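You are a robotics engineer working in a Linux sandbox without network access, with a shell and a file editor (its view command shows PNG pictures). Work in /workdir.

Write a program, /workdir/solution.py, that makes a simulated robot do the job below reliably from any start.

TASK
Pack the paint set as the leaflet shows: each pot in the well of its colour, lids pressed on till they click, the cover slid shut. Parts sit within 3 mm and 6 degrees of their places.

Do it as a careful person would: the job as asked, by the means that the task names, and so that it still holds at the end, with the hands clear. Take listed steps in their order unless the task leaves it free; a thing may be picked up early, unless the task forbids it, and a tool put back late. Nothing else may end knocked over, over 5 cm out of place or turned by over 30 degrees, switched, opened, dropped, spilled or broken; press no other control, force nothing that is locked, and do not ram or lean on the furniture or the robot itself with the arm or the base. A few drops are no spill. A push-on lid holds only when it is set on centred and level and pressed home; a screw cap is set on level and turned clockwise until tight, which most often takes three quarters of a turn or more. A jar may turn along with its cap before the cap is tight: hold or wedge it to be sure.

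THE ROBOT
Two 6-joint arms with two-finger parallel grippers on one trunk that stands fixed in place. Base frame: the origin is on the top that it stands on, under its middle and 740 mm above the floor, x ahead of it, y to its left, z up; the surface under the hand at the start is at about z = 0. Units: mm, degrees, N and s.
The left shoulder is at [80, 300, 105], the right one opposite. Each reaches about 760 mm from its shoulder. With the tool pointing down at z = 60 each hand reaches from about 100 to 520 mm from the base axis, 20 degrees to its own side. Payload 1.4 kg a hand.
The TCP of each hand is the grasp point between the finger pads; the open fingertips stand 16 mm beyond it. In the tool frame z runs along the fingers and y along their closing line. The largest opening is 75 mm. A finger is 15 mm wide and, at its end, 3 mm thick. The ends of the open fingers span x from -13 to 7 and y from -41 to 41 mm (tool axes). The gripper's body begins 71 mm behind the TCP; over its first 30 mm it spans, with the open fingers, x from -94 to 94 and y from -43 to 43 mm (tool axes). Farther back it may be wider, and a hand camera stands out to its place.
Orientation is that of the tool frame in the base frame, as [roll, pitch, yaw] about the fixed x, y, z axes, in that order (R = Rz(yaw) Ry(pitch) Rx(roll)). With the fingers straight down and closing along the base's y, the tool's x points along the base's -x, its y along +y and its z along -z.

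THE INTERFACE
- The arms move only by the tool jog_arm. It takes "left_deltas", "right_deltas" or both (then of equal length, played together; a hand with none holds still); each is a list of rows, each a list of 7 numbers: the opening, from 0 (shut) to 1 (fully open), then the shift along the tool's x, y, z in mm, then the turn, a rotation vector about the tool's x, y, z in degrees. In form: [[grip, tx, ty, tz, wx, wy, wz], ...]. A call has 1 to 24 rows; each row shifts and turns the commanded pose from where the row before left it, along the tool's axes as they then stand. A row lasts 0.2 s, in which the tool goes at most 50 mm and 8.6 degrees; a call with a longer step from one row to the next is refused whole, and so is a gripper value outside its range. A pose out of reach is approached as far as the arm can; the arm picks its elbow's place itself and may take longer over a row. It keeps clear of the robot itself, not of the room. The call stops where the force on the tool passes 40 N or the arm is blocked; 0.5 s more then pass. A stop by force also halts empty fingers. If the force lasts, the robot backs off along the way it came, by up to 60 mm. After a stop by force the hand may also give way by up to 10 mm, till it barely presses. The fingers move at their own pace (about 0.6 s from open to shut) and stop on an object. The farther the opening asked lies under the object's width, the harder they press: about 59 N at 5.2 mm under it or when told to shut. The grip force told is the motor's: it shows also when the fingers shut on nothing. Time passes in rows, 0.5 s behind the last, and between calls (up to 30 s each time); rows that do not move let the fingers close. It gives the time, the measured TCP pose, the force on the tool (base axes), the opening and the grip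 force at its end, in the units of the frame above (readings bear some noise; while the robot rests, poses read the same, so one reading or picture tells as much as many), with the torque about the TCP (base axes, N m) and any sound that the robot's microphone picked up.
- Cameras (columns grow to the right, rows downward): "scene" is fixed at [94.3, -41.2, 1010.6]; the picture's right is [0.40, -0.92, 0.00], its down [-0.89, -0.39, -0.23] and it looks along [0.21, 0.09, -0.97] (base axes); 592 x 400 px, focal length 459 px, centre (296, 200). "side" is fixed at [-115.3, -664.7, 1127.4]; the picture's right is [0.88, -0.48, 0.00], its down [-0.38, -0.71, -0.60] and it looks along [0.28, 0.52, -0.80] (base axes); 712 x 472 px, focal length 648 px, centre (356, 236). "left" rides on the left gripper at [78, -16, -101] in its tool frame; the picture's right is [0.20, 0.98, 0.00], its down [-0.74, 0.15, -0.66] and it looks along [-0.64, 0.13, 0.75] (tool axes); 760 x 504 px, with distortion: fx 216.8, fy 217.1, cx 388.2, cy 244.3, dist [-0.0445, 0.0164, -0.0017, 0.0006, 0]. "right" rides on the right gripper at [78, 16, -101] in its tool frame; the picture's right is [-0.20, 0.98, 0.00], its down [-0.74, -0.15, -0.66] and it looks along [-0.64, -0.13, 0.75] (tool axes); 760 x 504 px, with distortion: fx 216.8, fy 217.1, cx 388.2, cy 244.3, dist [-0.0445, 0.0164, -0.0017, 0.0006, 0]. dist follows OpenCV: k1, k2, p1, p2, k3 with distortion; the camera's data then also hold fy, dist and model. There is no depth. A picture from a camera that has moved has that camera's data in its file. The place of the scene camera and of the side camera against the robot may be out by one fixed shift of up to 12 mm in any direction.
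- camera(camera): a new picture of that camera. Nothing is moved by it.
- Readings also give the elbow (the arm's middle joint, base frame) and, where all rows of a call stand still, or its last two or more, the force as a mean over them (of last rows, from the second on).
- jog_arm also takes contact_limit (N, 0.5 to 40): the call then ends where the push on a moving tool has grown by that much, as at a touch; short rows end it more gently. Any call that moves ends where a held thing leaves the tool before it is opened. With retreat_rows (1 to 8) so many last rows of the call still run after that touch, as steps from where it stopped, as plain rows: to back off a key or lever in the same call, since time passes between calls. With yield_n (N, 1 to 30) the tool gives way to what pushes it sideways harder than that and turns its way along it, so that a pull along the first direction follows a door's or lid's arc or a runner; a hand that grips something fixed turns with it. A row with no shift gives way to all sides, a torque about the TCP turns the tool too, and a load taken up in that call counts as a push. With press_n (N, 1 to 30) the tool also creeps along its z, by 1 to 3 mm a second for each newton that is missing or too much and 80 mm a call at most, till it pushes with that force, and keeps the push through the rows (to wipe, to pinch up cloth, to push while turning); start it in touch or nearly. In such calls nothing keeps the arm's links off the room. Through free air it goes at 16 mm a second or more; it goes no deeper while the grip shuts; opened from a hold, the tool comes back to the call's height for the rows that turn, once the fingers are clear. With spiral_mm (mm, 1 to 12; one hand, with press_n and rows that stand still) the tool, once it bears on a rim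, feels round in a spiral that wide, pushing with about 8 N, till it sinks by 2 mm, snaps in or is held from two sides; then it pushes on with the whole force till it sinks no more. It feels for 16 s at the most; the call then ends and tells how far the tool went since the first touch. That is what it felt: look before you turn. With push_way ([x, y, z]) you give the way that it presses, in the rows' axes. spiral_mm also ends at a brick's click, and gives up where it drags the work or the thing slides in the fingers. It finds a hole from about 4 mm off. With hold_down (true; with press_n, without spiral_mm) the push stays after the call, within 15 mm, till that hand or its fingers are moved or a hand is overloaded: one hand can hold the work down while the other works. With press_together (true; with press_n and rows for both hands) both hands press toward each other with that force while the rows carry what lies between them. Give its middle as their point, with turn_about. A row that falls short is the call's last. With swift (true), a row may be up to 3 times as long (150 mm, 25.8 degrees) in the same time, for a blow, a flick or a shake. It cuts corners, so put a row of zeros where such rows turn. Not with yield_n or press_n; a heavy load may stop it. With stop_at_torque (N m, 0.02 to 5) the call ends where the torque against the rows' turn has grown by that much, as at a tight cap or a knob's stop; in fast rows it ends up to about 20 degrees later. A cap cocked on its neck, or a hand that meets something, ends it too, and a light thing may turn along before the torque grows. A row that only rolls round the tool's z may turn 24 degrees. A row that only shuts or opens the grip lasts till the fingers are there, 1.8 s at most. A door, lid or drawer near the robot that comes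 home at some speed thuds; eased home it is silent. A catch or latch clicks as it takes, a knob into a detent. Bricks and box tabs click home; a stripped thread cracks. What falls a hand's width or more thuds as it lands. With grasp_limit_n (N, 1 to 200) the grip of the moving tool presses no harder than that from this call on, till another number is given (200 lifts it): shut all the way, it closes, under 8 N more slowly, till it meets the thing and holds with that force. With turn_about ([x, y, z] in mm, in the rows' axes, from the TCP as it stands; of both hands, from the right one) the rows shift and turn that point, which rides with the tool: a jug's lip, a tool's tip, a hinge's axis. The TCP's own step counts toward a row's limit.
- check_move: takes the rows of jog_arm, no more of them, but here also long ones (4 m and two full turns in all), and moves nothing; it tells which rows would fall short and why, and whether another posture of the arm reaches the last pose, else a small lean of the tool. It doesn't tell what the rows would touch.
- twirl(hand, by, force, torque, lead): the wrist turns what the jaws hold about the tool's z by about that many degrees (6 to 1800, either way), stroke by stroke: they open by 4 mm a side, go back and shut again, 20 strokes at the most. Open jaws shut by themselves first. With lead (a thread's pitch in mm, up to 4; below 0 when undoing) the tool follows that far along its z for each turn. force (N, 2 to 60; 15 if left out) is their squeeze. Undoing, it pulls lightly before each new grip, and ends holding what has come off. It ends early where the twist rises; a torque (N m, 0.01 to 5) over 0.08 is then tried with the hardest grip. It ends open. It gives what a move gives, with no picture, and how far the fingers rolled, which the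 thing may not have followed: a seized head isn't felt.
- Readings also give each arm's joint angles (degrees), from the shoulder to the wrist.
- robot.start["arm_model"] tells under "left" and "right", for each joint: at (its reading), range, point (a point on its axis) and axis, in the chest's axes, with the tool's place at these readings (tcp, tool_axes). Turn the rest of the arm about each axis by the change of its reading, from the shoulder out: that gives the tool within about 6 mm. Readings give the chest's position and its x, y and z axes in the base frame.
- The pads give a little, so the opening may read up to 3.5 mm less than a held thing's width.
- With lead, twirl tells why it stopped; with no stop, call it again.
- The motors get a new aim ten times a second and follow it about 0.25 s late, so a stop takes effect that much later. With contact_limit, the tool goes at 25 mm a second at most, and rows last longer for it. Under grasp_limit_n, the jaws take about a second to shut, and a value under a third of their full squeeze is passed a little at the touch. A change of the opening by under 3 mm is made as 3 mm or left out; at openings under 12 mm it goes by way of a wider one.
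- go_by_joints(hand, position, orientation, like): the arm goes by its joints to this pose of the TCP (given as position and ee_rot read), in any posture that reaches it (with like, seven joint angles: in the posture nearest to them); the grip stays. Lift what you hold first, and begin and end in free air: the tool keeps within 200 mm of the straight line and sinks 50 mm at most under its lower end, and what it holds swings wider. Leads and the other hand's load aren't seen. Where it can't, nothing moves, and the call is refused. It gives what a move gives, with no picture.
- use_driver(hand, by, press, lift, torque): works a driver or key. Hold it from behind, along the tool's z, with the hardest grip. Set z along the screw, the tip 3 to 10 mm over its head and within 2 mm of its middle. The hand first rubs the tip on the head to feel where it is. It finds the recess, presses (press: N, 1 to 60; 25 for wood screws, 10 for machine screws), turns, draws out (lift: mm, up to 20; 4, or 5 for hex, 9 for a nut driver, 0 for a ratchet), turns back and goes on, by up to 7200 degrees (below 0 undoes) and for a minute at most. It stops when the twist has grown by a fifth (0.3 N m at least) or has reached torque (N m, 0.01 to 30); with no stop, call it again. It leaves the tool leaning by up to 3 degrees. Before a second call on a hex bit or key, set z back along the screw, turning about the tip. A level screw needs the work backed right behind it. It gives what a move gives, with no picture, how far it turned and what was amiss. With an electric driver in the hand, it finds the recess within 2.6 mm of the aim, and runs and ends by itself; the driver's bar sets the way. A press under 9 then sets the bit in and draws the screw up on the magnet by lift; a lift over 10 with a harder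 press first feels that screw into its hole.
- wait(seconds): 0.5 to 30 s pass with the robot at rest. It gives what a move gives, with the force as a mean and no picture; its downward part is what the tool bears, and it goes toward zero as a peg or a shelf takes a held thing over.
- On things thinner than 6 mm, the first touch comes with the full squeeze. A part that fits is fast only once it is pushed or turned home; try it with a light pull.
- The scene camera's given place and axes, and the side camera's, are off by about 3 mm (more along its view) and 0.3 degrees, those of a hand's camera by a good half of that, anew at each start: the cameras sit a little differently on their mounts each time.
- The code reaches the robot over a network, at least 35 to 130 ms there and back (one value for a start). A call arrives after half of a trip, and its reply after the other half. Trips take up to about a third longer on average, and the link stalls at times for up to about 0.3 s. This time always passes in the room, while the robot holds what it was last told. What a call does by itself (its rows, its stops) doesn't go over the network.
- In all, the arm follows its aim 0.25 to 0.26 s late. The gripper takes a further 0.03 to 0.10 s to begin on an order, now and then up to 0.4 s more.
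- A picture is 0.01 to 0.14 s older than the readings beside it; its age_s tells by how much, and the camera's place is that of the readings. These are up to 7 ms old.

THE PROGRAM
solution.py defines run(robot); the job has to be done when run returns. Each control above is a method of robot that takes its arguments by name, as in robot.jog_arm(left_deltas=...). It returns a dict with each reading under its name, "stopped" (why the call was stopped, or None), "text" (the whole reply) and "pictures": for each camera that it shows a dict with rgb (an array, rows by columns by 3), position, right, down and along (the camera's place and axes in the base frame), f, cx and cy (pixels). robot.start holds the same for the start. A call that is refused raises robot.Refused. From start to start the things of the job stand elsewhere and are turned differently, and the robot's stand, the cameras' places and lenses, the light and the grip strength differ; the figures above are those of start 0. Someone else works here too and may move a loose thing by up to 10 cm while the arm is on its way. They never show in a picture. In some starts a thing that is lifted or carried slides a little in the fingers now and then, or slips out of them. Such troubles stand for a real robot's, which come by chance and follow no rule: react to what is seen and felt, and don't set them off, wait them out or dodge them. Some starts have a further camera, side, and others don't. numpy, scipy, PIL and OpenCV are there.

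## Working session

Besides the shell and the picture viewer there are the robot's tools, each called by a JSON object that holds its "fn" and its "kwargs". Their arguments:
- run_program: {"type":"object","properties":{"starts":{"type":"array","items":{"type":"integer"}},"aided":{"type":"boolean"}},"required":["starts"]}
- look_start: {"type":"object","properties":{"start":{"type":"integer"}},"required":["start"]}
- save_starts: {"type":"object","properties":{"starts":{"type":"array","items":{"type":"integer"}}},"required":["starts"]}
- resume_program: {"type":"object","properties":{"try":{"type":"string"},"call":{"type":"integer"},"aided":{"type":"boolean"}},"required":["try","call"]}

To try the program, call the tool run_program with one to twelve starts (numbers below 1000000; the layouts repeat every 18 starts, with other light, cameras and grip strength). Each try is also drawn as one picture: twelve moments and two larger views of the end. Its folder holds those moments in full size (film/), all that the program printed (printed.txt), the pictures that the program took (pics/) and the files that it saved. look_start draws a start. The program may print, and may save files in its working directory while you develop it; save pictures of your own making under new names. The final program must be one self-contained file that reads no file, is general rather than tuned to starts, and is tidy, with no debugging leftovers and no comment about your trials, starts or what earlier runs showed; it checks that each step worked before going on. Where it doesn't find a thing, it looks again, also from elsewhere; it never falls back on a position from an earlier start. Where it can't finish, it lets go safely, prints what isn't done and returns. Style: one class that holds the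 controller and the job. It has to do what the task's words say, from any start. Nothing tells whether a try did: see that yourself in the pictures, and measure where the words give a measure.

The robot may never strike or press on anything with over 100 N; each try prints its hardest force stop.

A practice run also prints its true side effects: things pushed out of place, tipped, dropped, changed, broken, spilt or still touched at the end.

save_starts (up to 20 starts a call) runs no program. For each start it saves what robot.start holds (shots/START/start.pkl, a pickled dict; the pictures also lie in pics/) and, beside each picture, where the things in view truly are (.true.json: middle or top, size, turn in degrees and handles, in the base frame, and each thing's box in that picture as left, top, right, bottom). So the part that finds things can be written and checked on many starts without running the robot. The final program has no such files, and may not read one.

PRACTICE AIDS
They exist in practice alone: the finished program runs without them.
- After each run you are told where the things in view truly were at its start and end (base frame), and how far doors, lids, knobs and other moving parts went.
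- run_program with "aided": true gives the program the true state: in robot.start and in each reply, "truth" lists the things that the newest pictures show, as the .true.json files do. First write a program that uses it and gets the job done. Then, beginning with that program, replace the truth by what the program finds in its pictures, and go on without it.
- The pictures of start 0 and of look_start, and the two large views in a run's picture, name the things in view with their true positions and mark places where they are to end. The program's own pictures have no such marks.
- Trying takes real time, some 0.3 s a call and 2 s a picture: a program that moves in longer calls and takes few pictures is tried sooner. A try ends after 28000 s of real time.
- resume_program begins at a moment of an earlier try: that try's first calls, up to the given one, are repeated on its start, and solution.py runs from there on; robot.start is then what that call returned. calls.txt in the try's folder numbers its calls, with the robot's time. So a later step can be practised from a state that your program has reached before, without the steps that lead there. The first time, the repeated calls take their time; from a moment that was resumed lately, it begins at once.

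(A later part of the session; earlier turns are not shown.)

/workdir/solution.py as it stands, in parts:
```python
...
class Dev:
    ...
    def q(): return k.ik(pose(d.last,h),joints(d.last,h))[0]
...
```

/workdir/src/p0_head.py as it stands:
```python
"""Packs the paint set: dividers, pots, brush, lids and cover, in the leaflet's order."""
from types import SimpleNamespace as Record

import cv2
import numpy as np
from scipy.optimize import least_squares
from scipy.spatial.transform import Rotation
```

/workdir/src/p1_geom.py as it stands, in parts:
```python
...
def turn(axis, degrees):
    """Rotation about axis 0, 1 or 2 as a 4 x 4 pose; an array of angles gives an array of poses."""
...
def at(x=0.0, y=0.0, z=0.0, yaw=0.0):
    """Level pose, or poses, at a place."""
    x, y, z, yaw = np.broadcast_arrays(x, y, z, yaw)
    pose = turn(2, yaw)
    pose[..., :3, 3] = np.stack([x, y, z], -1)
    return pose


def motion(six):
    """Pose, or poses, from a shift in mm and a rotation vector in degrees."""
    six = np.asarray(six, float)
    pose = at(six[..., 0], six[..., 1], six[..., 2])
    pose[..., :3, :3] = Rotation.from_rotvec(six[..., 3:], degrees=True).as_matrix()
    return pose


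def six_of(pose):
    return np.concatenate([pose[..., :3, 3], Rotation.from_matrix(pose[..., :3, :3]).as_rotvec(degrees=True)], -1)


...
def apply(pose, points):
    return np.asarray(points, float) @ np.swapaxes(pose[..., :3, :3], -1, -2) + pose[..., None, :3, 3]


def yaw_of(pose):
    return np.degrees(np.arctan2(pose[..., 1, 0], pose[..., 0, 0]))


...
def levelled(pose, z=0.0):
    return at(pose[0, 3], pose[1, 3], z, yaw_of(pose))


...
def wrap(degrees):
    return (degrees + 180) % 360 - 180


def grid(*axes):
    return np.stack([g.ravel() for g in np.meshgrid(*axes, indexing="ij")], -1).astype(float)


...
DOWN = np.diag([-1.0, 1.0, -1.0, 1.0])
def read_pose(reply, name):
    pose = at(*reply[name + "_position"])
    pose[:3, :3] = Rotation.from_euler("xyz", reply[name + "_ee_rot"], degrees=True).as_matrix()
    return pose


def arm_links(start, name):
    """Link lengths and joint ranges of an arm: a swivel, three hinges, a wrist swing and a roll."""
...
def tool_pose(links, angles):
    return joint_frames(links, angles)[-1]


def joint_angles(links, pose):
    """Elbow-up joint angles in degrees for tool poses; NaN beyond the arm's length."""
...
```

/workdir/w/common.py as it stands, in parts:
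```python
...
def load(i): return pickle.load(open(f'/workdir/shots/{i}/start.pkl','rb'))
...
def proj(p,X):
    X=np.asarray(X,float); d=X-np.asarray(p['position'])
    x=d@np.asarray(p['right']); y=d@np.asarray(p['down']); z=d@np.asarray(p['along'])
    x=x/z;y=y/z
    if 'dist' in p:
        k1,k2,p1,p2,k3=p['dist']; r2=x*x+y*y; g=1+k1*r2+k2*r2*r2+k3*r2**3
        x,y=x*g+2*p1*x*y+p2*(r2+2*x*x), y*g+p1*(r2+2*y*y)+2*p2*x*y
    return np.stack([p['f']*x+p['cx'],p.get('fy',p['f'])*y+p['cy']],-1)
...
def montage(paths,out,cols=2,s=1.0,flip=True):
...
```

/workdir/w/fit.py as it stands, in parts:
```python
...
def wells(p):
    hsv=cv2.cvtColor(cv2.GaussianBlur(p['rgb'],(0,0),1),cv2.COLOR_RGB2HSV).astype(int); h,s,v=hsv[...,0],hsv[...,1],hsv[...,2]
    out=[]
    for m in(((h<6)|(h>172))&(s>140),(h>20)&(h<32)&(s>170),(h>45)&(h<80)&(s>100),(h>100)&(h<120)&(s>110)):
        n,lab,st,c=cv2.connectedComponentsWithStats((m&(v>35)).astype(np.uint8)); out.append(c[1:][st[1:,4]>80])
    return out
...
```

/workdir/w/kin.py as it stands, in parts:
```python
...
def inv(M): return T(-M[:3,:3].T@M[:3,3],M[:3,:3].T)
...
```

View /workdir/w/m.png

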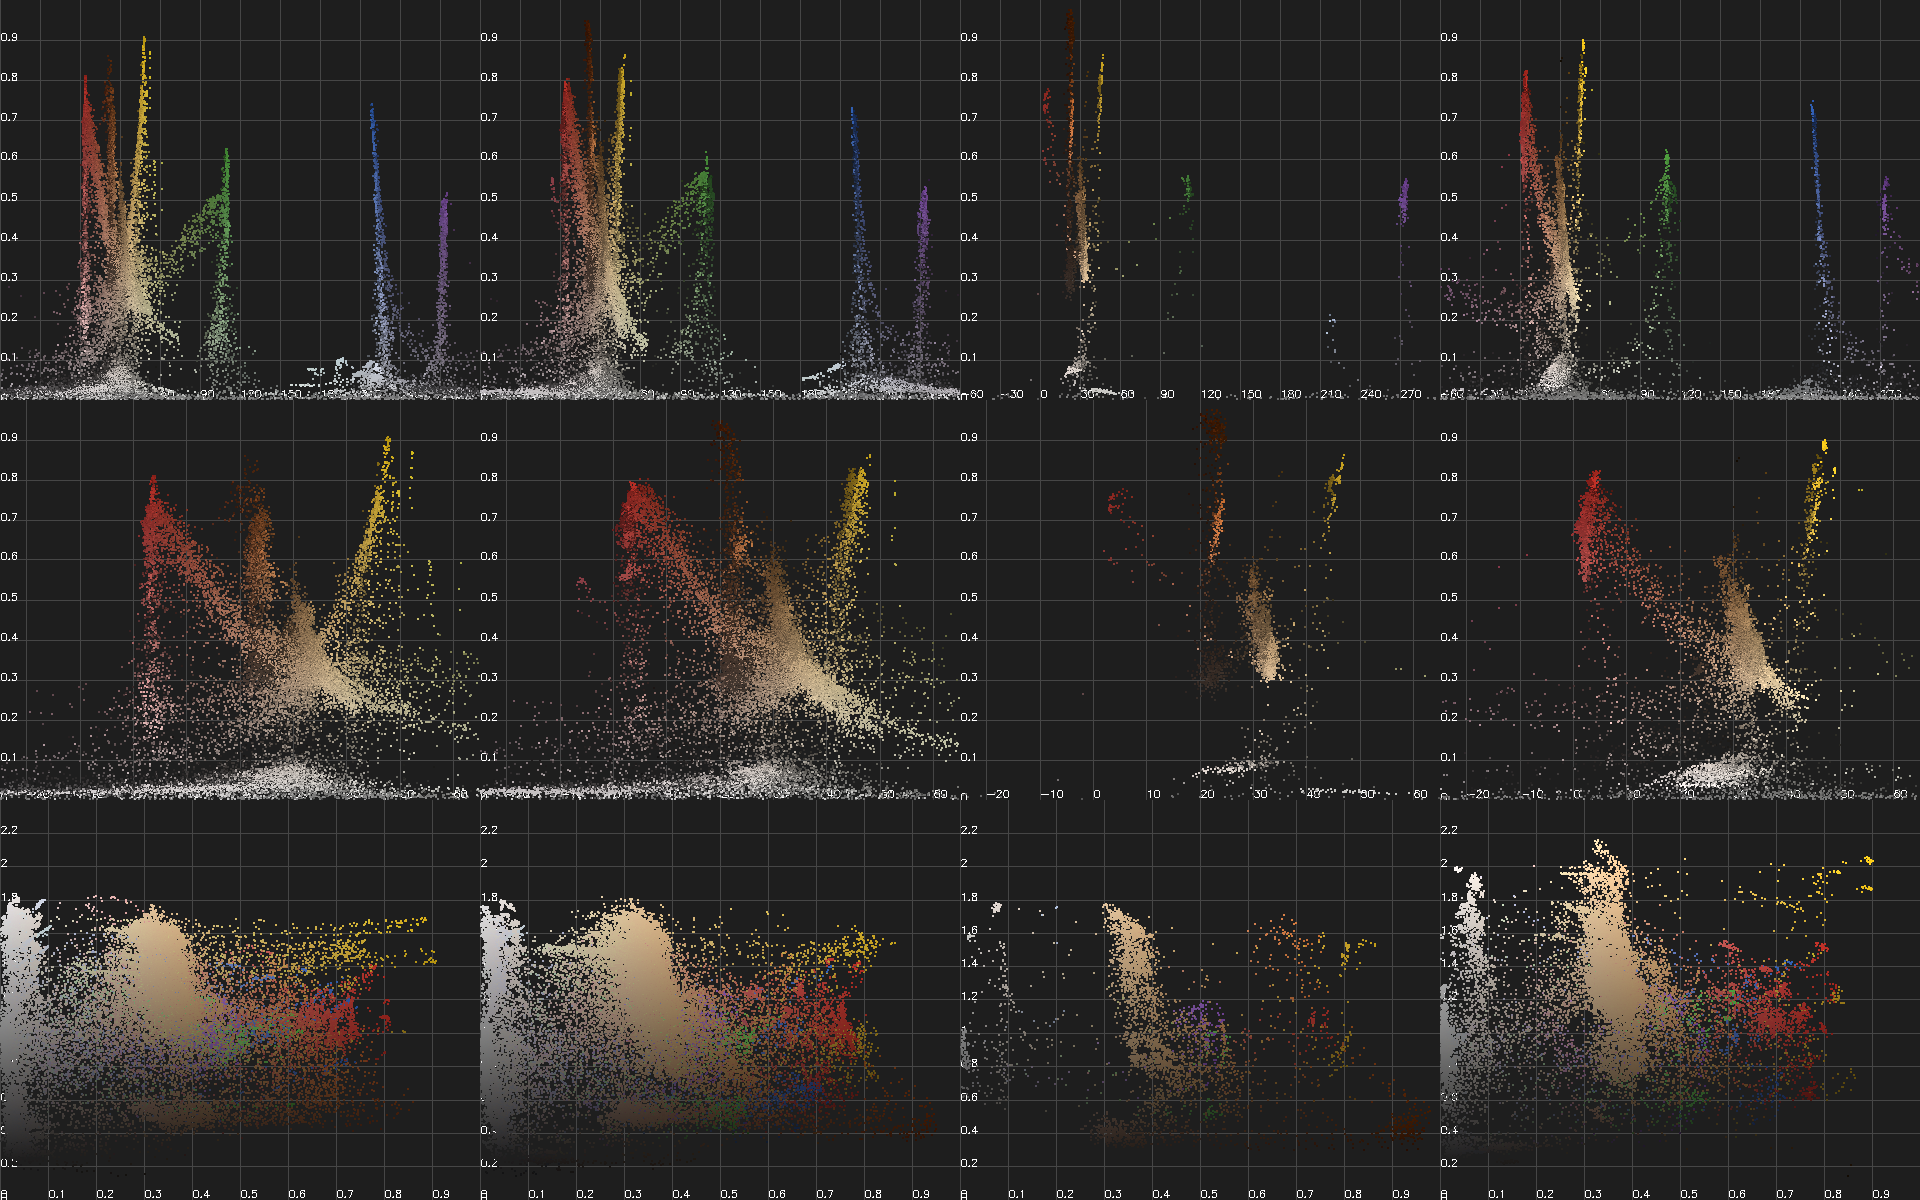

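```bash
cd /workdir/src; sed -i 's/^from scipy.optimize import least_squares/from scipy.optimize import least_squares\nfrom scipy.spatial import ConvexHull/' p0_head.py
cat > p2_shapes.py <<'E'


# ---------------------------------------------------------------- shapes

TABLE, WHITE, DARK, WOOD, BROWN, ORANGE, RED, YELLOW, GREEN, BLUE, PURPLE, OTHER, UNSEEN, AROUND = range(14)
PAINTS = {"red": RED, "yellow": YELLOW, "green": GREEN, "blue": BLUE}
FLOOR, WELL_FLOOR, LEDGE, SHELF, RIM = 10.0, 7.0, 30.0, 44.0, 53.0
WELL_X, WELL_Y = (-64.5, -21.5, 21.5, 64.5), 20.0
SLOT_X, SLOT_Y = (-43.0, 0.0, 43.0), -16.0
BRUSH_Y = -38.0


def solid(corners, colour=DARK):
    """Convex body; a face is a row of outward normal and offset."""
    corners = np.asarray(corners, float)
    return Record(corners=corners, faces=np.unique(ConvexHull(corners).equations.round(6), axis=0), colour=colour)


def box(xs, ys, zs, colour=WOOD):
    return solid(grid(xs, ys, zs), colour)


def circle(radius, z, count=14):
    return apply(turn(2, np.arange(count) * 360 / count), [[radius, 0, z]])[:, 0]


def drum(radius, low, high, colour, top_radius=None):
    return solid(np.vstack([circle(radius, low), circle(top_radius or radius, high)]), colour)


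def moved(pose, solids):
    back = inv(pose)
    return [Record(corners=apply(pose, s.corners), faces=s.faces @ back, colour=s.colour) for s in solids]


def line(*corners, step=4.0):
    """Edge samples along a polyline: rows of a point, a direction and a radius, which is 0 for a sharp edge."""
    rows = []
    for a, b in zip(np.array(corners[:-1], float), np.array(corners[1:], float)):
        length = np.linalg.norm(b - a)
        count = max(2, round(length / step))
        rows += [[*(a + (b - a) * (k + 0.5) / count), *(b - a) / length, 0.0] for k in range(count)]
    return np.array(rows)


def ring(radius, z, count=36):
    points = circle(radius, z, count)
    return np.column_stack([points, np.cross([0, 0, 1], points) / radius, np.zeros(count)])


def flanks(radius, low, high, step=2.5):
    """Samples of the two outlines of a cylinder about z, which depend on where it is seen from."""
    rows = line((0, 0, low), (0, 0, high), step=step)
    return np.vstack([rows + np.eye(7)[6] * side * radius for side in (-1, 1)])


def moved_edges(pose, edges):
    return np.column_stack([apply(pose, edges[:, :3]), edges[:, 3:6] @ pose[:3, :3].T, edges[:, 6]])


def shape_of(solids, edges, colour, period):
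    """A model: period is the turn in degrees after which it looks the same, 0 for a round thing."""
    corners = np.vstack([s.corners for s in solids])
    return Record(solids=solids, edges=np.vstack(edges), colour=colour, period=period,
                  low=corners.min(0), high=corners.max(0))


def case_shape():
    """The case: x points to its open end and y to the side of the wells."""
    solids = [box((-88, 88), (-58, 58), (0, FLOOR)), box((-95, -88), (-65, 65), (0, RIM)),
              box((88, 95), (-62, 62), (0, SHELF))]
    edges = [line((66, -65, RIM), (-95, -65, RIM), (-95, 65, RIM), (66, 65, RIM), (66, 57.8, RIM), (-87.8, 57.8, RIM),
                  (-87.8, -57.8, RIM), (66, -57.8, RIM), (66, -65, RIM)),
             line((66, -57.8, SHELF), (87.85, -57.8, SHELF), (87.85, 57.8, SHELF), (66, 57.8, SHELF)),
             line((95, -60, SHELF), (95, 60, SHELF)),
             line((-95, -65, 0), (95, -65, 0), (95, 65, 0), (-95, 65, 0), (-95, -65, 0), step=8)]
    for s in (-1, 1):
        solids += [box((-95, 66), (s * 58, s * 65), (0, RIM)), box((66, 95), (s * 58, s * 62), (0, SHELF)),
                   box((66, 95), (s * 62, s * 65), (0, 49)), box((-88, 88), (s * 55, s * 58), (0, LEDGE)),
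                   box((s * 85, s * 88), (-58, 58), (0, LEDGE))]
        edges += [line((68, s * y, 49.1), (95, s * y, 49.1)) for y in (62.1, 65)]
        edges += [line((s * 95, y, 2), (s * 95, y, SHELF), step=7) for y in (-65, 65)]
        for z in (FLOOR, LEDGE - 1):
            edges += [line((x - 17, s * 54.9, z), (x + 17, s * 54.9, z), step=6) for x in WELL_X]
            edges += [line((s * 84.9, a, z), (s * 84.9, b, z), step=6) for a, b in ((-50, -20), (-12, 50))]
        for side in (-2.3, 2.3):
            edges += [line((x + side, s * 54.9, 12), (x + side, s * 54.9, 27)) for x in SLOT_X]
            edges += [line((s * 84.9, SLOT_Y + side, 12), (s * 84.9, SLOT_Y + side, 27))]
    for x, colour in zip(WELL_X, PAINTS.values()):
        solids += moved(at(x, WELL_Y), [drum(15, FLOOR - 1, FLOOR + 0.1, colour)])
        edges += [moved_edges(at(x, WELL_Y), ring(15.7, FLOOR, 24))]
    return shape_of(solids, edges, WOOD, 360)


def divider_shape(half, notches, colour):
    """A strip along x; a notch in its top is given by its middle, half width and depth."""
    stops = [-half] + [x + s * wide for x, wide, _ in notches for s in (-1, 1)] + [half]
    tops = [22] + [z for _, _, deep in notches for z in (22 - deep, 22)]
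    solids = [box(span, (-2, 2), (0, top), colour) for span, top in zip(zip(stops, stops[1:]), tops)]
    edges = [line((s * half, y, 8), (s * half, y, 22), step=2) for s in (-1, 1) for y in (-2, 2)]
    for a, b in zip(stops[::2], stops[1::2]):
        edges += [line((a, y, 22), (b, y, 22), step=3) for y in (-2, 2)]
        edges += [line((x, -1.5, 22), (x, 1.5, 22), step=1) for x in (a, b)]
    return shape_of(solids, edges, colour, 180 if len(notches) > 1 else 360)


def pot_shape(colour):
    solids = [drum(15, 0, 26, colour), drum(14, 26, 32, WHITE), drum(12, 31, 32.1, colour)]
    return shape_of(solids, [ring(15, 0), ring(14, 32), ring(12, 32), flanks(15, 2, 24)], colour, 0)


def lid_shape():
    return shape_of([drum(16, 0, 11, WHITE)], [ring(16, 0), ring(16, 11), flanks(16, 1, 10)], WHITE, 0)


def brush_shape():
    """The brush lies along x with its bristles ahead."""
    lying = at(z=6) @ turn(1, 90)
    solids = [drum(6, -76, 34, PURPLE), drum(5.5, 34, 50, OTHER), drum(5, 50, 76, WOOD, 1)]
    edges = [flanks(6, -72, 32, 3), ring(6, -76, 16), ring(6, 34, 16)]
    return shape_of(moved(lying, solids), [moved_edges(lying, e) for e in edges], PURPLE, 360)


def cover_shape():
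    solids = [box((-93, 93), (-61, 61), (0, 4)), box((-6, 6), (-18, 18), (4, 20))]
    canopy = [(-46 + 30 * np.cos(a), 18 + 28 * np.sin(a), z) for a in np.linspace(0, np.pi, 7) for z in (3, 4.1)]
    solids += [solid(apply(at(yaw=yaw), canopy), RED) for yaw in (0, 180)]
    edges = [line(*[(x * a, y * b, z) for a, b in ((1, 1), (-1, 1), (-1, -1), (1, -1), (1, 1))], step=3)
             for x, y, z in ((93, 61, 4), (93, 61, 0), (6, 18, 20))]
    return shape_of(solids, edges, WOOD, 180)


def finger_shape(width, camera_side):
    """The two fingers in the tool frame at an opening."""
    solids, edges = [], []
    for s in (-1, 1):
        y = s * width / 2
        solids += [solid([(x, y + s * t, z) for x, t, z in ((-7, 0, 16), (7, 0, 16), (-7, 2.5, 16), (7, 2.5, 16),
                                                            (-56, 0, -57), (7, 0, -57), (-56, 22, -57), (7, 22, -57))])]
        edges += [line((8, y + s * 1.2, 12), (6.4, y + s * 9.8, -22), step=2), line((-9.5, y, 12), (-31.5, y, -22), step=2)]
    return shape_of(solids, edges, DARK, 360)


def entry_depths(eye, rays, solids, shrink=0.0):
    """For each solid and ray, how many ray lengths from the eye the ray enters it; infinity where it misses."""
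    depths = np.full((len(solids) + 1, len(rays)), np.inf)
    for row, body in zip(depths, solids):
        rate = rays @ body.faces[:, :3].T + 1e-12
        crossing = -(body.faces @ [*eye, 1] + shrink) / rate
        enter, leave = np.where(rate < 0, crossing, 0).max(1), np.where(rate > 0, crossing, np.inf).min(1)
        row[enter < leave] = enter[enter < leave]
    return depths


def hidden(eye, points, solids):
    return entry_depths(eye, points - eye, solids, 0.3).min(0) < 1


def clearance(points, solids, within=40.0):
    """Distance of points from the nearest solid, negative inside; capped at within."""
    flat = points.reshape(-1, 3)
    least = np.full(len(flat), within)
    for body in solids:
        near = np.flatnonzero(((flat > body.corners.min(0) - within) & (flat < body.corners.max(0) + within)).all(1))
        least[near] = np.minimum(least[near], (flat[near] @ body.faces[:, :3].T + body.faces[:, 3]).max(1))
    return least.reshape(points.shape[:-1])
E
cat > p3_vision.py <<'E'


# ---------------------------------------------------------------- pictures

def camera_pose(picture):
    pose = at(*picture["position"])
    pose[:3, :3] = Rotation.from_matrix(np.column_stack([picture[k] for k in ("right", "down", "along")])).as_matrix()
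    return pose


def view_of(picture, pose, hand=()):
    """A picture with its camera's pose and a colour label for each pixel; the solids in hand are masked out."""
    rgb = np.asarray(picture["rgb"], np.float32)
    shift = 0.0 if "dist" in picture else -0.5
    view = Record(pose=pose, eye=pose[:3, 3], rgb=cv2.GaussianBlur(rgb, (0, 0), 0.7), size=np.array(rgb.shape[1::-1]),
                  focal=np.array([picture["f"], picture.get("fy", picture["f"])]),
                  centre=np.array([picture["cx"], picture["cy"]]) + shift,
                  dist=np.array(picture.get("dist", np.zeros(5)), float))
    mask = np.zeros(rgb.shape[:2], np.uint8)
    for body in hand:
        cv2.fillConvexPoly(mask, cv2.convexHull(project(view, body.corners)[0].round().astype(np.int32)), 1)
    view.labels = np.where(cv2.dilate(mask, np.ones((5, 5))), UNSEEN, colour_labels(view)).astype(np.uint8)
    return view


def project(view, points):
    """Pixels of points in the base frame, and whether they lie in the picture."""
    local = (points - view.eye) @ view.pose[:3, :3]
    depth = np.maximum(local[..., 2], 1.0)
    x, y = np.clip(local[..., 0] / depth, -3, 3), np.clip(local[..., 1] / depth, -3, 3)
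    k1, k2, p1, p2, k3 = view.dist
    r2 = x * x + y * y
    gain = 1 + r2 * (k1 + r2 * (k2 + r2 * k3))
    bent = x * gain + 2 * p1 * x * y + p2 * (r2 + 2 * x * x), y * gain + 2 * p2 * x * y + p1 * (r2 + 2 * y * y)
    pixels = np.stack(bent, -1) * view.focal + view.centre
    return pixels, (local[..., 2] > 10) & (r2 < 4.5) & ((pixels > 2) & (pixels < view.size - 3)).all(-1)


def labels_at(view, points):
    pixels, inside = project(view, points)
    index = np.where(inside[..., None], pixels + 0.5, 0).astype(int)
    return np.where(inside, view.labels[index[..., 1], index[..., 0]], UNSEEN)


def colour_labels(view):
    """Colour classes after a white balance on the grey table; white is told from it by local brightness."""
    pixels, inside = project(view, grid(range(0, 480, 6), range(-600, 500, 6), [0]))
    samples = view.rgb[pixels[inside, 1].astype(int), pixels[inside, 0].astype(int)]
    samples = samples[(np.ptp(samples, axis=1) < 0.2 * samples.max(1)) & (samples.max(1) > 70)]
    grey = np.median(samples, 0) if len(samples) > 30 else np.full(3, 135.0)
    hue, sat, value = cv2.split(cv2.cvtColor(view.rgb / grey.astype(np.float32), cv2.COLOR_RGB2HSV))
    neutral = (sat < 0.17) | (sat * value < 0.07)
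    step = 9 if view.dist.any() else 4
    coarse = np.where(neutral & (value > 0.55), value, 1.0)[::step, ::step]
    local = cv2.resize(cv2.medianBlur(np.clip(coarse * 100, 0, 255).astype(np.uint8), 17), tuple(view.size)) / 100
    rules = [(neutral & (value > 1.2 * local), WHITE), (neutral & (value > 0.5 * local), TABLE), (neutral, DARK),
             ((hue < 11) | (hue > 335), RED), ((hue < 26.5) & (sat > 0.52), ORANGE),
             ((hue < 26.5) & (value < 0.75), BROWN), ((hue < 39) | ((hue < 65) & (sat < 0.4)), WOOD),
             (hue < 65, YELLOW), (hue < 150, GREEN), (hue < 195, OTHER), (hue < 245, BLUE), (hue < 310, PURPLE)]
    return np.select(*zip(*rules), OTHER)


def swatches(shape, eye):
    """What colours a shape shows to an eye in its own frame: points, labels, and a table that scores what is seen."""
    random = np.random.default_rng(0)
    aims = [random.uniform(shape.low - (7, 7, 0), shape.high + (7, 7, 0), (260, 3))]
    aims += [random.dirichlet(np.full(len(s.corners), 0.3), 14) @ s.corners
             for s in shape.solids if s.colour != shape.colour]
    aims += [random.uniform(shape.low, shape.high, (40, 3)) * keep + bound * (1 - keep) + out * (1 - keep)
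             for keep in 1 - np.eye(3)[:2] for bound, out in ((shape.low, -4), (shape.high, 4))]
    rays = np.vstack(aims) - eye
    depths = entry_depths(eye, rays, shape.solids)
    hit = np.isfinite(depths.min(0))
    colours = np.array([s.colour for s in shape.solids] + [AROUND])
    labels = np.where(hit, colours[depths.argmin(0)], AROUND)
    points = eye + rays * np.where(hit, depths.min(0), 1.0)[:, None]
    scores = np.eye(AROUND + 1)
    scores[AROUND] = 0.6
    scores[AROUND, [TABLE, shape.colour]] = 1.0, 0.0
    scores[:, [DARK, UNSEEN]] = 0.45
    return points[labels != OTHER], labels[labels != OTHER], scores


def colour_match(view, poses, points, labels, scores):
    """How well poses agree with the picture's colours, from 0 to 1; rare colours count for more."""
    weights = np.bincount(labels)[labels] ** -0.6
    return scores[labels, labels_at(view, apply(poses, points))] @ weights / weights.sum()


def best_offset(score, spread, rounds, count):
    """Cross-entropy search for the offset with the highest score, starting from a normal spread about zero."""
    random, mean, cov = np.random.default_rng(0), np.zeros(len(spread)), spread
    for _ in range(rounds):
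        trials = random.multivariate_normal(mean, cov, count, method="eigh")
        elite = trials[np.argsort(score(trials))[-count // 10:]]
        mean, cov = elite.mean(0), 0.8 * np.cov(elite.T) + 0.2 * cov
    return mean


def fit_colours(view, shape, pose, spread, blockers=()):
    """The pose near a given one that best matches the picture's colours, and its score."""
    for scale in (1.0, 0.15):
        points, labels, scores = swatches(shape, apply(inv(pose), [view.eye])[0])
        free = ~hidden(view.eye, apply(pose, points), blockers)
        if free.sum() < 20:
            return pose, 0.0
        match = lambda poses: colour_match(view, poses, points[free], labels[free], scores)
        pose = pose @ motion(best_offset(lambda six: match(pose @ motion(six)), spread * scale, 6, 160))
    return pose, match(pose)


def find(view, shape, allowed, count=1):
    """The best upright places on the table for a shape, as (score, pose); allowed filters points in the base frame."""
    size = shape.high - shape.low
    cell = np.clip(size[:2].mean() / 8, 5, 18)
    seeds = grid(np.arange(-120, 640, cell), np.arange(-900, 620, cell), [size[2] * 0.7])
    seeds = seeds[labels_at(view, seeds) == shape.colour]
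    seeds = seeds[allowed(seeds)]
    if not len(seeds):
        return []
    seeds = seeds[::len(seeds) // 900 + 1]
    yaws = np.arange(0, shape.period or 1, 12)
    poses = at(seeds[:, :1], seeds[:, 1:2], 0, yaws).reshape(-1, 4, 4)
    points, labels, scores = swatches(shape, np.array([0, 0, 3000.0]))
    score = np.concatenate([colour_match(view, part, points[::2], labels[::2], scores)
                            for part in np.array_split(poses, len(poses) // 1500 + 1)])
    spread = np.diag(np.square([cell, cell, 0, 0, 0, 7 * bool(shape.period)]))
    found = []
    while len(found) < count + 2 and score.max() > 0.4:
        best = poses[score.argmax()]
        pose, value = fit_colours(view, shape, best, spread)
        found.append((value, pose))
        turned = np.abs(wrap(yaw_of(poses) - yaw_of(best))) > 40
        score[(gap(poses, best) < 0.7 * size[:2].max()) & ~turned] = 0
    found.sort(key=lambda entry: -entry[0])
    return [entry for k, entry in enumerate(found) if all(gap(entry[1], p) > 25 for _, p in found[:k])][:count]


def visible_edges(view, shape, pose, blockers):
    """Edge samples that the camera can see: points and directions in the shape's frame."""
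    eye = apply(inv(pose), [view.eye])[0]
    points, along, radius = shape.edges[:, :3], shape.edges[:, 3:6], shape.edges[:, 6:]
    across = np.cross(along, eye - points)
    distance = np.linalg.norm(across, axis=1, keepdims=True) + 1e-9
    across, share = across / distance, np.clip(radius / distance, -1, 1)
    points = points + radius * (across * np.sqrt(1 - share ** 2) + np.cross(across, along) * share)
    placed = apply(pose, points)
    seen = ~hidden(eye, points, shape.solids) & ~hidden(view.eye, placed, blockers) & (labels_at(view, placed) != UNSEEN)
    seen &= distance[:, 0] > 0.25 * np.linalg.norm(eye - points, axis=1)
    return points[seen], along[seen]


def edge_profiles(view, pose, points, along, offsets):
    """Colour contrast across each edge sample at pixel offsets, and the offset's rate with the pose."""
    pixels = project(view, apply(pose, points))[0]
    tangent = project(view, apply(pose, points + 0.2 * along))[0] - pixels
    tangent /= np.linalg.norm(tangent, axis=1, keepdims=True) + 1e-9
    normal = tangent[:, ::-1] * (-1, 1)
    rates = ((project(view, apply(pose @ motion(np.eye(6) * 0.01), points))[0] - pixels) * normal).sum(-1).T / 0.01
    steps = np.concatenate([[offsets[0] - 0.5], offsets, [offsets[-1] + 0.5]])
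    maps = [(pixels[:, None] + steps[:, None] * normal[:, None] + side * tangent[:, None]).astype(np.float32)
            for side in (-1.2, 0, 1.2)]
    colour = np.mean([cv2.remap(view.rgb, m, None, cv2.INTER_CUBIC, borderMode=cv2.BORDER_REPLICATE) for m in maps], 0)
    return np.linalg.norm(colour[:, 2:] - colour[:, :-2], axis=2), rates


def fit_edges(view, shape, pose, spread, blockers=(), start=None):
    """Pose of a shape from its edges, given a prior pose and its covariance in mm and degrees along the shape's axes.

    The result holds the pose, its covariance, the number of edge samples in sight and the share of them found.
    """
    prior, trust = pose, inv(spread + 1e-6 * np.eye(6))
    pose, roam = (pose, spread) if start is None else (start, inv(trust + np.diag([0.2, 0.2, 0.2, 1, 1, 0.5])))
    for stage in range(5):
        points, along = visible_edges(view, shape, pose, blockers)
        if len(points) < 12:
            return Record(pose=prior, spread=spread, count=len(points), share=0.0)
        offsets = np.arange(-32, 33) / 2 if stage == 0 else np.arange(-6, 7) / 2
        contrast, rates = edge_profiles(view, pose, points, along, offsets)
        rows, away = np.arange(len(points)), six_of(inv(prior) @ pose)
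        worth = min(1.0, 80 / len(points))
        if stage == 0:
            strength = cv2.GaussianBlur(contrast / (contrast + 12), (0, 0), 1.0, sigmaY=0.01)

            def score(six):
                columns = np.clip(six @ rates.T * 2 + 32.5, 0, 64).astype(int)
                return 4 * worth * strength[rows, columns].sum(1) - 0.5 * ((six + away) @ trust * (six + away)).sum(1)

            pose = pose @ motion(best_offset(score, roam, 10, 700))
            continue
        left, middle, right = contrast[:, :-2], contrast[:, 1:-1], contrast[:, 2:]
        peaks = (middle >= left) & (middle > right) & (middle > 4)
        column = (peaks * np.minimum(middle, 25) * np.exp(-offsets[1:-1] ** 2 / 4)).argmax(1)
        a, b, c = left[rows, column], middle[rows, column], right[rows, column]
        miss = offsets[1:-1][column] + np.clip(0.25 * (a - c) / np.minimum(a - 2 * b + c, -1e-6), -0.5, 0.5)
        six = np.zeros(6)
        for _ in range(5):
            weights = worth * peaks[rows, column] / (0.3 ** 2 + 0.5 * (miss - rates @ six) ** 2)
            normal = trust + rates.T @ (weights[:, None] * rates)
            six = np.linalg.solve(normal, rates.T @ (weights * miss) - trust @ away)
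        pose = pose @ motion(six)
    share = np.mean(peaks[rows, column] & (np.abs(miss - rates @ six) < 0.8))
    return Record(pose=pose, spread=inv(normal), count=len(points), share=share)
E
cd ../w; cat > lib.py <<'E'
import glob
for _f in sorted(glob.glob('/workdir/src/p[0-3]*.py')): exec(compile(open(_f).read(),_f,'exec'))
from common import load,truth,save,pic,montage,crop,scatter,pickle
import time,sys
np.set_printoptions(suppress=True,linewidth=200,precision=2)
PAL=np.array([(128,128,128),(255,255,255),(0,0,0),(220,180,130),(90,55,30),(255,120,0),(230,0,0),(255,240,0),(0,200,0),(0,60,255),(170,0,220),(0,220,220),(60,0,60)],np.uint8)
def overlay(view,items,s=2,box=None,flip=True,rgb=None,gamma=1):
    im=np.clip(view.rgb if rgb is None else rgb,0,255); im=(255*(im/255.)**gamma).astype(np.uint8); P=[]
    for it in items:
        pts,_=visible_edges(view,it[0],it[1],it[2] if len(it)>2 else ()); P.append(project(view,apply(it[1],pts))[0])
    if box is None: box=(0,0,*view.size)
    elif np.isscalar(box):
        c=np.clip((np.vstack(P).min(0)+np.vstack(P).max(0))/2 if len(np.vstack(P)) else view.size/2,box/2,view.size-box/2).astype(int); box=(c[0]-box//2,c[1]-box//2,c[0]+box//2,c[1]+box//2)
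    im=cv2.resize(im[box[1]:box[3],box[0]:box[2]],None,fx=s,fy=s,interpolation=cv2.INTER_CUBIC)
    for u,col in zip(P,[(255,0,255),(0,255,255),(0,255,0),(255,0,0)]*9):
        for a in u-box[:2]: cv2.circle(im,tuple((((a+.5)*s-.5)*16).round().astype(int)),14,col,-1,cv2.LINE_AA,4)
    return np.ascontiguousarray(im[::-1,::-1]) if flip else im
def tpose(t): return at(t['centre'][0],t['centre'][1],t['foot_top_z'][0],t['yaw'])
E
cat > v1.py <<'E'
from lib import *
# robust case fit from uncalibrated hand views
C=case_shape(); V=pickle.load(open('views3.pkl','rb')); n=0; bad=[]; t0=time.time(); ims=[]
for st in (7,8,11,16):
    L=pickle.load(open(f'../runs/004_start{st}/log.pkl','rb'))['log']
    for k,e in enumerate([e for e in L if e['kind']=='pic']):
        if k%3: continue
        h=e['cam']; tool=read_pose(e['r'],h); t=[t for t in e['truth'] if t['name']=='paint case']
        if not t: continue
        v=view_of(e['pic'],camera_pose(e['pic']),moved(tool,finger_shape(75,0).solids+[box((-60,10),(-62,62),(-90,-55))]))
        pr=tpose(t[0])@at(*np.random.default_rng(k).normal(0,8,2))
        S=np.diag(np.square([15,15,10,3,3,4.]))
        p,sc=fit_colours(v,C,pr,S)
        f=fit_edges(v,C,pr,S,start=p)
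        d=six_of(inv(p)@f.pose); n+=1
        print(st,h[0],round(sc,2),f.count,round(f.share,2),np.abs(d[:3]).max().round(1),np.abs(d[3:]).max().round(1),end=' | ' if n%4 else '\n')
        if f.share<.7 or len(ims)<1: ims.append(overlay(v,[(C,f.pose)],1)); ims.append(PAL[v.labels][::-1,::-1])
print((time.time()-t0)/n)
montage(ims[:12],'m.png',4,.62,False)
E
python v1.py
```

```text
7 r 0.86 455 0.95 1.3 1.3 | 7 r 0.88 452 0.89 2.3 2.1 | 7 r 0.92 565 0.94 5.6 4.3 | 7 r 0.87 545 0.91 2.8 4.5
7 r 0.92 525 0.89 1.1 1.5 | 7 r 0.88 510 0.88 2.1 2.9 | 7 r 0.9 473 0.94 2.1 1.1 | 7 r 0.76 374 0.54 1.9 3.2
8 l 0.83 413 0.94 1.9 1.9 | 8 l 0.73 297 0.9 8.1 2.7 | 8 l 0.7 280 0.92 2.3 0.3 | 8 l 0.95 545 0.88 2.8 0.9
8 l 0.96 571 0.95 4.2 2.4 | 8 l 0.83 436 0.83 2.3 3.9 | 8 l 0.73 346 0.87 11.0 4.2 | 8 l 0.75 356 0.86 8.1 2.7
8 r 0.91 460 0.98 1.9 2.7 | 8 r 0.85 457 0.89 1.2 1.9 | 8 r 0.97 593 0.93 1.7 2.6 | 8 r 0.92 512 0.95 2.3 1.7
8 r 0.91 500 0.94 3.3 1.8 | 8 r 0.93 549 0.95 1.2 1.4 | 8 r 0.79 396 0.88 3.1 3.2 | 8 r 0.95 557 0.94 1.5 2.5
11 l 0.91 514 0.94 5.3 5.1 | 11 l 0.91 538 0.91 1.5 1.7 | 11 l 0.91 522 0.87 1.1 2.1 | 11 l 0.92 526 0.89 1.7 2.7
11 l 0.89 578 0.84 3.8 3.7 | 11 l 0.91 445 0.98 1.8 2.8 | 11 l 0.91 516 0.87 1.5 2.2 | 11 l 0.89 492 0.91 2.6 3.2
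11 r 0.92 495 0.95 1.4 2.3 | 11 r 0.85 377 0.98 2.5 4.2 | 11 r 0.96 568 0.92 1.9 0.6 | 11 r 0.88 465 0.92 2.1 2.5
11 r 0.93 505 0.94 0.3 1.4 | 11 r 0.91 468 0.94 1.1 3.4 | 11 r 0.78 391 0.94 3.0 3.0 | 11 r 0.92 550 0.91 1.9 2.6
16 l 0.8 415 0.97 4.0 2.4 | 16 l 0.79 381 0.92 1.1 1.6 | 16 l 0.73 356 0.89 4.3 2.1 | 16 l 0.93 537 0.93 0.7 1.6
16 l 0.96 574 0.96 1.9 0.5 | 16 l 0.88 512 0.94 4.0 4.4 | 16 l 0.92 528 0.91 1.8 4.3 | 16 l 0.76 388 0.97 4.1 2.2
16 r 0.89 438 0.97 0.4 4.9 | 16 r 0.9 468 0.94 0.7 4.7 | 16 r 0.89 412 0.97 2.4 5.8 | 16 r 0.89 502 0.93 3.2 1.9
16 r 0.91 460 0.99 0.8 4.9 | 16 r 0.91 523 0.89 1.5 0.9 | 16 r 0.89 456 0.97 2.2 4.8 | 16 r 0.91 469 0.97 3.6 2.7
0.26200475863048006
```

```bash
cd /workdir/src; cat > p4_robot.py <<'E'


# ---------------------------------------------------------------- the job

FRICTION = np.array([0.25, 0.8, 0.65, 0.5, 0.45, 0.5])  # degrees by which each joint trails its command
FULL_WIDTH = 75.0
PALM = box((-62, 12), (-62, 62), (-95, -55), DARK)


def spread_of(*sigmas):
    return np.diag(np.square(np.array(sigmas, float)))


def hold_at(x, y, z, heading, lean):
    """Tool pose that has its pads on a point; the camera looks along heading and the fingers lean that way."""
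    return at(x, y, z, heading) @ DOWN @ turn(1, -np.asarray(lean, float)) @ at(z=-10)


def raised(pose, height):
    return at(z=height) @ pose


class Trouble(Exception):
    """A step has not worked."""


class Packer:
    """Controller of the two arms and the packing job."""

    def __init__(self, robot):
        self.robot, self.reply = robot, robot.start
        self.arms = [Record(name=name, links=arm_links(robot.start, name), command=read_pose(robot.start, name),
                            offsets=np.zeros(6), mount=np.eye(4), width=FULL_WIDTH, load=None, calibrated=False)
                     for name in ("left", "right")]
        self.sightings = []

    # ------------------------------------------------------------ moving

    def angles(self, arm):
        return joint_angles(arm.links, read_pose(self.reply, arm.name)) + arm.offsets

    def tool(self, arm):
        return tool_pose(arm.links, self.angles(arm))

    def opening(self, arm):
        return self.reply[arm.name + "_grip_width"]

    def drive(self, arm, path, **options):
        """Sends joint angles, a row for each; tells whether the arm went all the way unhindered."""
        before, rows = arm.command, []
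        for pose in tool_pose(arm.links, np.asarray(path) - arm.offsets):
            step = six_of(inv(before) @ pose)
            count = int(max(np.linalg.norm(step[:3]) / 48, np.linalg.norm(step[3:]) / 8.3)) + 1
            marks = before @ motion(np.outer(np.arange(count + 1) / count, step))
            rows += [[arm.width / FULL_WIDTH, *six] for six in six_of(inv(marks[:-1]) @ marks[1:]).tolist()]
            before = pose
        arm.command = before
        for first in range(0, len(rows), 24):
            self.reply = self.robot.jog_arm(**{arm.name + "_deltas": rows[first:first + 24]}, **options)
            if self.reply["stopped"] or "out of reach" in self.reply["text"]:
                arm.command = read_pose(self.reply, arm.name)
                return False
        return True

    def follow(self, arm, path):
        """Follows joint angles with each joint's command led by its friction."""
        steps = np.diff(np.vstack([self.angles(arm), path]), axis=0)
        return self.drive(arm, path + FRICTION * np.clip(steps / 0.02, -1, 1))

    def straight(self, arm, goal, pace):
        """Joint angles along the straight way to a tool pose, about pace mm a row."""
        start = self.tool(arm)
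        step = six_of(inv(start) @ goal)
        count = int(max(np.linalg.norm(step[:3]) / pace, np.linalg.norm(step[3:]) / (0.2 * pace))) + 2
        share = np.sin(np.arange(1, count + 1) / count * np.pi / 2)
        return joint_angles(arm.links, start @ motion(np.outer(share, step)))

    def glide(self, arm, goal, pace=15.0):
        path = self.straight(arm, goal, pace)
        if not (room(arm.links, path) > 0).all():
            raise Trouble("a place is out of reach")
        return self.follow(arm, path)

    def swing(self, arm, goal):
        start, end = self.angles(arm), joint_angles(arm.links, goal)
        count = int(np.abs(end - start).max() / 5) + 3
        share = (1 - np.cos(np.arange(1, count + 1) / count * np.pi)) / 2
        return self.follow(arm, start + np.outer(share, end - start))

    def set_fingers(self, arm, width, **options):
        arm.width = width
        self.reply = self.robot.jog_arm(**{arm.name + "_deltas": [[width / FULL_WIDTH] + [0.0] * 6]}, **options)

    # ------------------------------------------------------------ looking

    def look(self, arm):
        picture = self.robot.camera(camera=arm.name)["pictures"][arm.name]
        tool, lens = self.tool(arm), inv(read_pose(self.reply, arm.name)) @ camera_pose(picture)
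        view = view_of(picture, tool @ arm.mount @ lens, moved(tool, finger_shape(self.opening(arm), 0).solids + [PALM]))
        view.tool = tool
        return view

    def calibrate_camera(self, arm):
        """Finds where the hand's camera truly sits from how it sees the fingers."""
        pose, spread = np.eye(4), spread_of(1.6, 1.6, 2.0, 0.05, 0.05, 0.05)
        for width in (50.0, FULL_WIDTH):
            self.set_fingers(arm, width)
            picture = self.robot.camera(camera=arm.name)["pictures"][arm.name]
            view = view_of(picture, inv(read_pose(self.reply, arm.name)) @ camera_pose(picture))
            fit = fit_edges(view, finger_shape(self.opening(arm), 0), pose, spread)
            pose, spread = fit.pose, fit.spread
        arm.mount = inv(pose)

    def calibrate_joints(self):
        """Finds the joints' offsets from all sightings of the case: it stands level on the table and seldom moves."""
        def misfit(offsets):
            cases = np.array([tool_pose(self.arms[k].links, angles + offsets[6 * k:6 * k + 6]) @ seen
                              for k, angles, seen in self.sightings])
            steps = six_of(inv(cases[:-1]) @ cases[1:])[:, [0, 1, 5]] / (1.5, 1.5, 0.35)
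            level = np.column_stack([cases[:, 2, 3], np.degrees(cases[:, :2, 2]) / 0.25])
            return np.concatenate([steps.ravel(), level.ravel(), offsets / 4])

        offsets = np.concatenate([arm.offsets for arm in self.arms])
        for loss in ("soft_l1", "cauchy"):
            offsets = least_squares(misfit, offsets, loss=loss, f_scale=1.5).x
        for arm, part in zip(self.arms, offsets.reshape(2, 6)):
            arm.offsets = part
E
cat >> p1_geom.py <<'E'


def room(links, angles):
    """Degrees left to the nearest joint limit, with a stretched elbow counted as one; negative when out of reach."""
    low = np.maximum(links.limits[:, 0], [-180, -180, 12, -180, -180, -180])
    return np.nan_to_num(np.minimum(angles - low, links.limits[:, 1] - angles), nan=-99).min(-1)
E
cd ../w; cat > exp5.py <<'E'
import pickle
class X(Packer):
    def snap(s,arm,tag):
        picture=s.robot.camera(camera=arm.name)["pictures"][arm.name]
        tool,lens=s.tool(arm),inv(read_pose(s.reply,arm.name))@camera_pose(picture)
        s.log.append(dict(tag=tag,pic=picture,pose=tool@arm.mount@lens,tool=tool,w=s.opening(arm),arm=arm.name))
        v=view_of(picture,tool@arm.mount@lens,moved(tool,finger_shape(s.opening(arm),0).solids+[PALM])); v.tool=tool
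        return v
    def go(s,arm,P,tag=None):
        if room(arm.links,joint_angles(arm.links,P))<3: print('unreachable',tag); return None
        s.swing(arm,P)
        return s.snap(arm,tag) if tag else True
def run(robot):
    s=X(robot); s.log=[]
    try: main(s,robot)
    finally: pickle.dump(s.log,open('log.pkl','wb'))
def main(s,robot):
    np.set_printoptions(suppress=True,precision=2,linewidth=200)
    T={}
    for t in robot.start['truth']: T.setdefault(t['name'],[]).append(at(*t['centre'][:2],t['foot_top_z'][0],t['yaw']))
    C=case_shape(); case=T['paint case'][0]
    rad=lambda arm,P: np.degrees(np.arctan2(*(P[:2,3]-arm.links.base)[::-1]))
    for k,arm in enumerate(s.arms):
        s.calibrate_camera(arm); print('mount',arm.mount[:3,3])
        for hd,ln,back,z in ((0,10,60,125),(60,0,40,115),(-60,0,40,115),(0,30,20,140),(95,10,0,110),(-95,10,0,110),(0,0,170,130)):
            r=rad(arm,case); d=np.linalg.norm(case[:2,3]-arm.links.base)
            c=at(*arm.links.base,0,r)@at(min(d-back,370+3*ln))
            v=s.go(arm,hold_at(c[0,3],c[1,3],z,r+hd,ln),'calib')
            if v is None: continue
            S=spread_of(15,15,10,3,3,4)
            for tr in range(2):
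                p,sc=fit_colours(v,C,case,S); f=fit_edges(v,C,case,S,start=p)
                if f.share>.75: break
                g=find(v,C,lambda q:np.linalg.norm(q[:,:2]-case[:2,3],axis=1)<130)
                if g: case=g[0][1]
            print(arm.name,hd,round(sc,2),f.count,round(f.share,2),six_of(f.pose))
            if f.share>.75: case=levelled(f.pose); s.sightings.append((k,s.angles(arm)-arm.offsets,inv(v.tool)@f.pose))
        s.calibrate_joints(); print([a.offsets for a in s.arms])
        s.go(arm,hold_at(260,arm.links.base[1],130,0,10))
    for k,a,seen in s.sightings: print(k,six_of(tool_pose(s.arms[k].links,a+s.arms[k].offsets)@seen))
    k,a,seen=s.sightings[-1]; case=levelled(tool_pose(s.arms[k].links,a+s.arms[k].offsets)@seen)
    L,R=s.arms
    # friction response
    rng=np.random.default_rng(0); out=[]
    for i in range(30):
        P=hold_at(60+rng.uniform(250,380),-300+rng.uniform(-10,60),rng.uniform(70,80),rng.uniform(-50,50),10)
        s.swing(R,raised(P,20)); q=joint_angles(R.links,P); e0=s.angles(R)-joint_angles(R.links,raised(P,20))
        sg=np.sign(q-joint_angles(R.links,raised(P,5))); sg[[0,4,5]]=rng.choice([-1,1],3); n=(1,2,4)[i%3]
        back=q-sg*(FRICTION*2.0)
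        s.drive(R,[back-sg*FRICTION]*2+[back+(q-back)*(j+1)/n+sg*FRICTION for j in range(n)])
        e1=s.angles(R)-q; d1=six_of(inv(P)@s.tool(R))
        s.glide(R,raised(P,-12),4); e2=s.angles(R)-joint_angles(R.links,raised(P,-12)); d2=six_of(inv(raised(P,-12))@s.tool(R))
        out.append((n,sg,e0,e1,e2,d1,d2))
    s.log.append(dict(tag='fric',out=out))
    # close-ups
    def near(n,xy): return min(T[n],key=lambda P:np.linalg.norm(P[:2,3]-xy))
    for n,xy,z,w in(('paint pot',(353,-139),26,30),('pot lid',(225,-152),9,32),('chunky brush',(263,-71),9,12),('sliding cover',(267,-298),14,12)):
        P=near(n,xy); r=rad(R,P); s.go(R,hold_at(P[0,3],P[1,3],100,r,10))
        for hd,ln,dz,fw in((0,10,45,0),(0,30,30,-20),(70,0,25,25),(-70,0,25,25),(0,40,20,-45)):
            c=at(P[0,3],P[1,3],0,r+hd)@at(fw)
            s.go(R,hold_at(c[0,3],c[1,3],z+dz+8,r+hd,ln),n)
        s.go(R,hold_at(P[0,3],P[1,3],110,r,10))
    s.go(R,hold_at(260,-300,130,0,10))
    P=T['long divider'][0]@at(0,-55)
    for hd,ln,z,fw in((0,10,70,20),(90,10,60,30),(-90,10,60,30),(-90,30,55,-40),(90,0,60,80),(45,20,60,0)):
        c=P@at(yaw=hd)@at(fw); s.go(L,hold_at(c[0,3],c[1,3],z,hd,ln),'rack')
    s.go(L,hold_at(300,250,120,0,10))
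    for x,y,z,ln in((440,170,110,40),(470,170,110,25),(480,150,100,10),(490,190,120,30)): s.go(L,hold_at(x,y,z,0,ln),'leaflet')
    # case move
    s.go(L,hold_at(330,120,120,-30,10))
    G=max([hold_at(0,y,40,h,10) for y in(-61.4,61.4) for h in(0,180)],key=lambda G:room(L.links,joint_angles(L.links,raised(case@G,50)))-abs(G[1,3]+61)*.2)
    v=s.go(L,raised(case@G,50),'case'); f=fit_edges(v,C,case,spread_of(5,5,3,.5,.5,1)); print(f.share,six_of(inv(case)@f.pose)); case=f.pose
    s.set_fingers(L,30); s.glide(L,case@G); s.set_fingers(L,0); print('w',s.opening(L)); s.glide(L,raised(case@G,60)); v=s.snap(L,'caseheld')
    f=fit_edges(v,C,v.tool@inv(G),spread_of(3,3,3,2,2,1)); print('held',f.share,six_of(G@inv(v.tool)@f.pose), 'sag',six_of(inv(raised(case@G,60))@s.tool(L)))
    G=inv(f.pose)@v.tool
    goal=at(330,40,0,yaw_of(case)+50)
    s.glide(L,raised(goal@G,60)); s.glide(L,raised(goal@G,-2),8); s.set_fingers(L,30); s.glide(L,raised(goal@G,50)); s.snap(L,'after')
E
cat > mk.sh <<'E'
#!/bin/sh
cd /workdir; cat src/p[0-4]*.py w/$1 > solution.py
E
chmod +x mk.sh; ./mk.sh exp5.py; python -c "import ast;ast.parse(open('/workdir/solution.py').read())"
```

```text
(no output)
```

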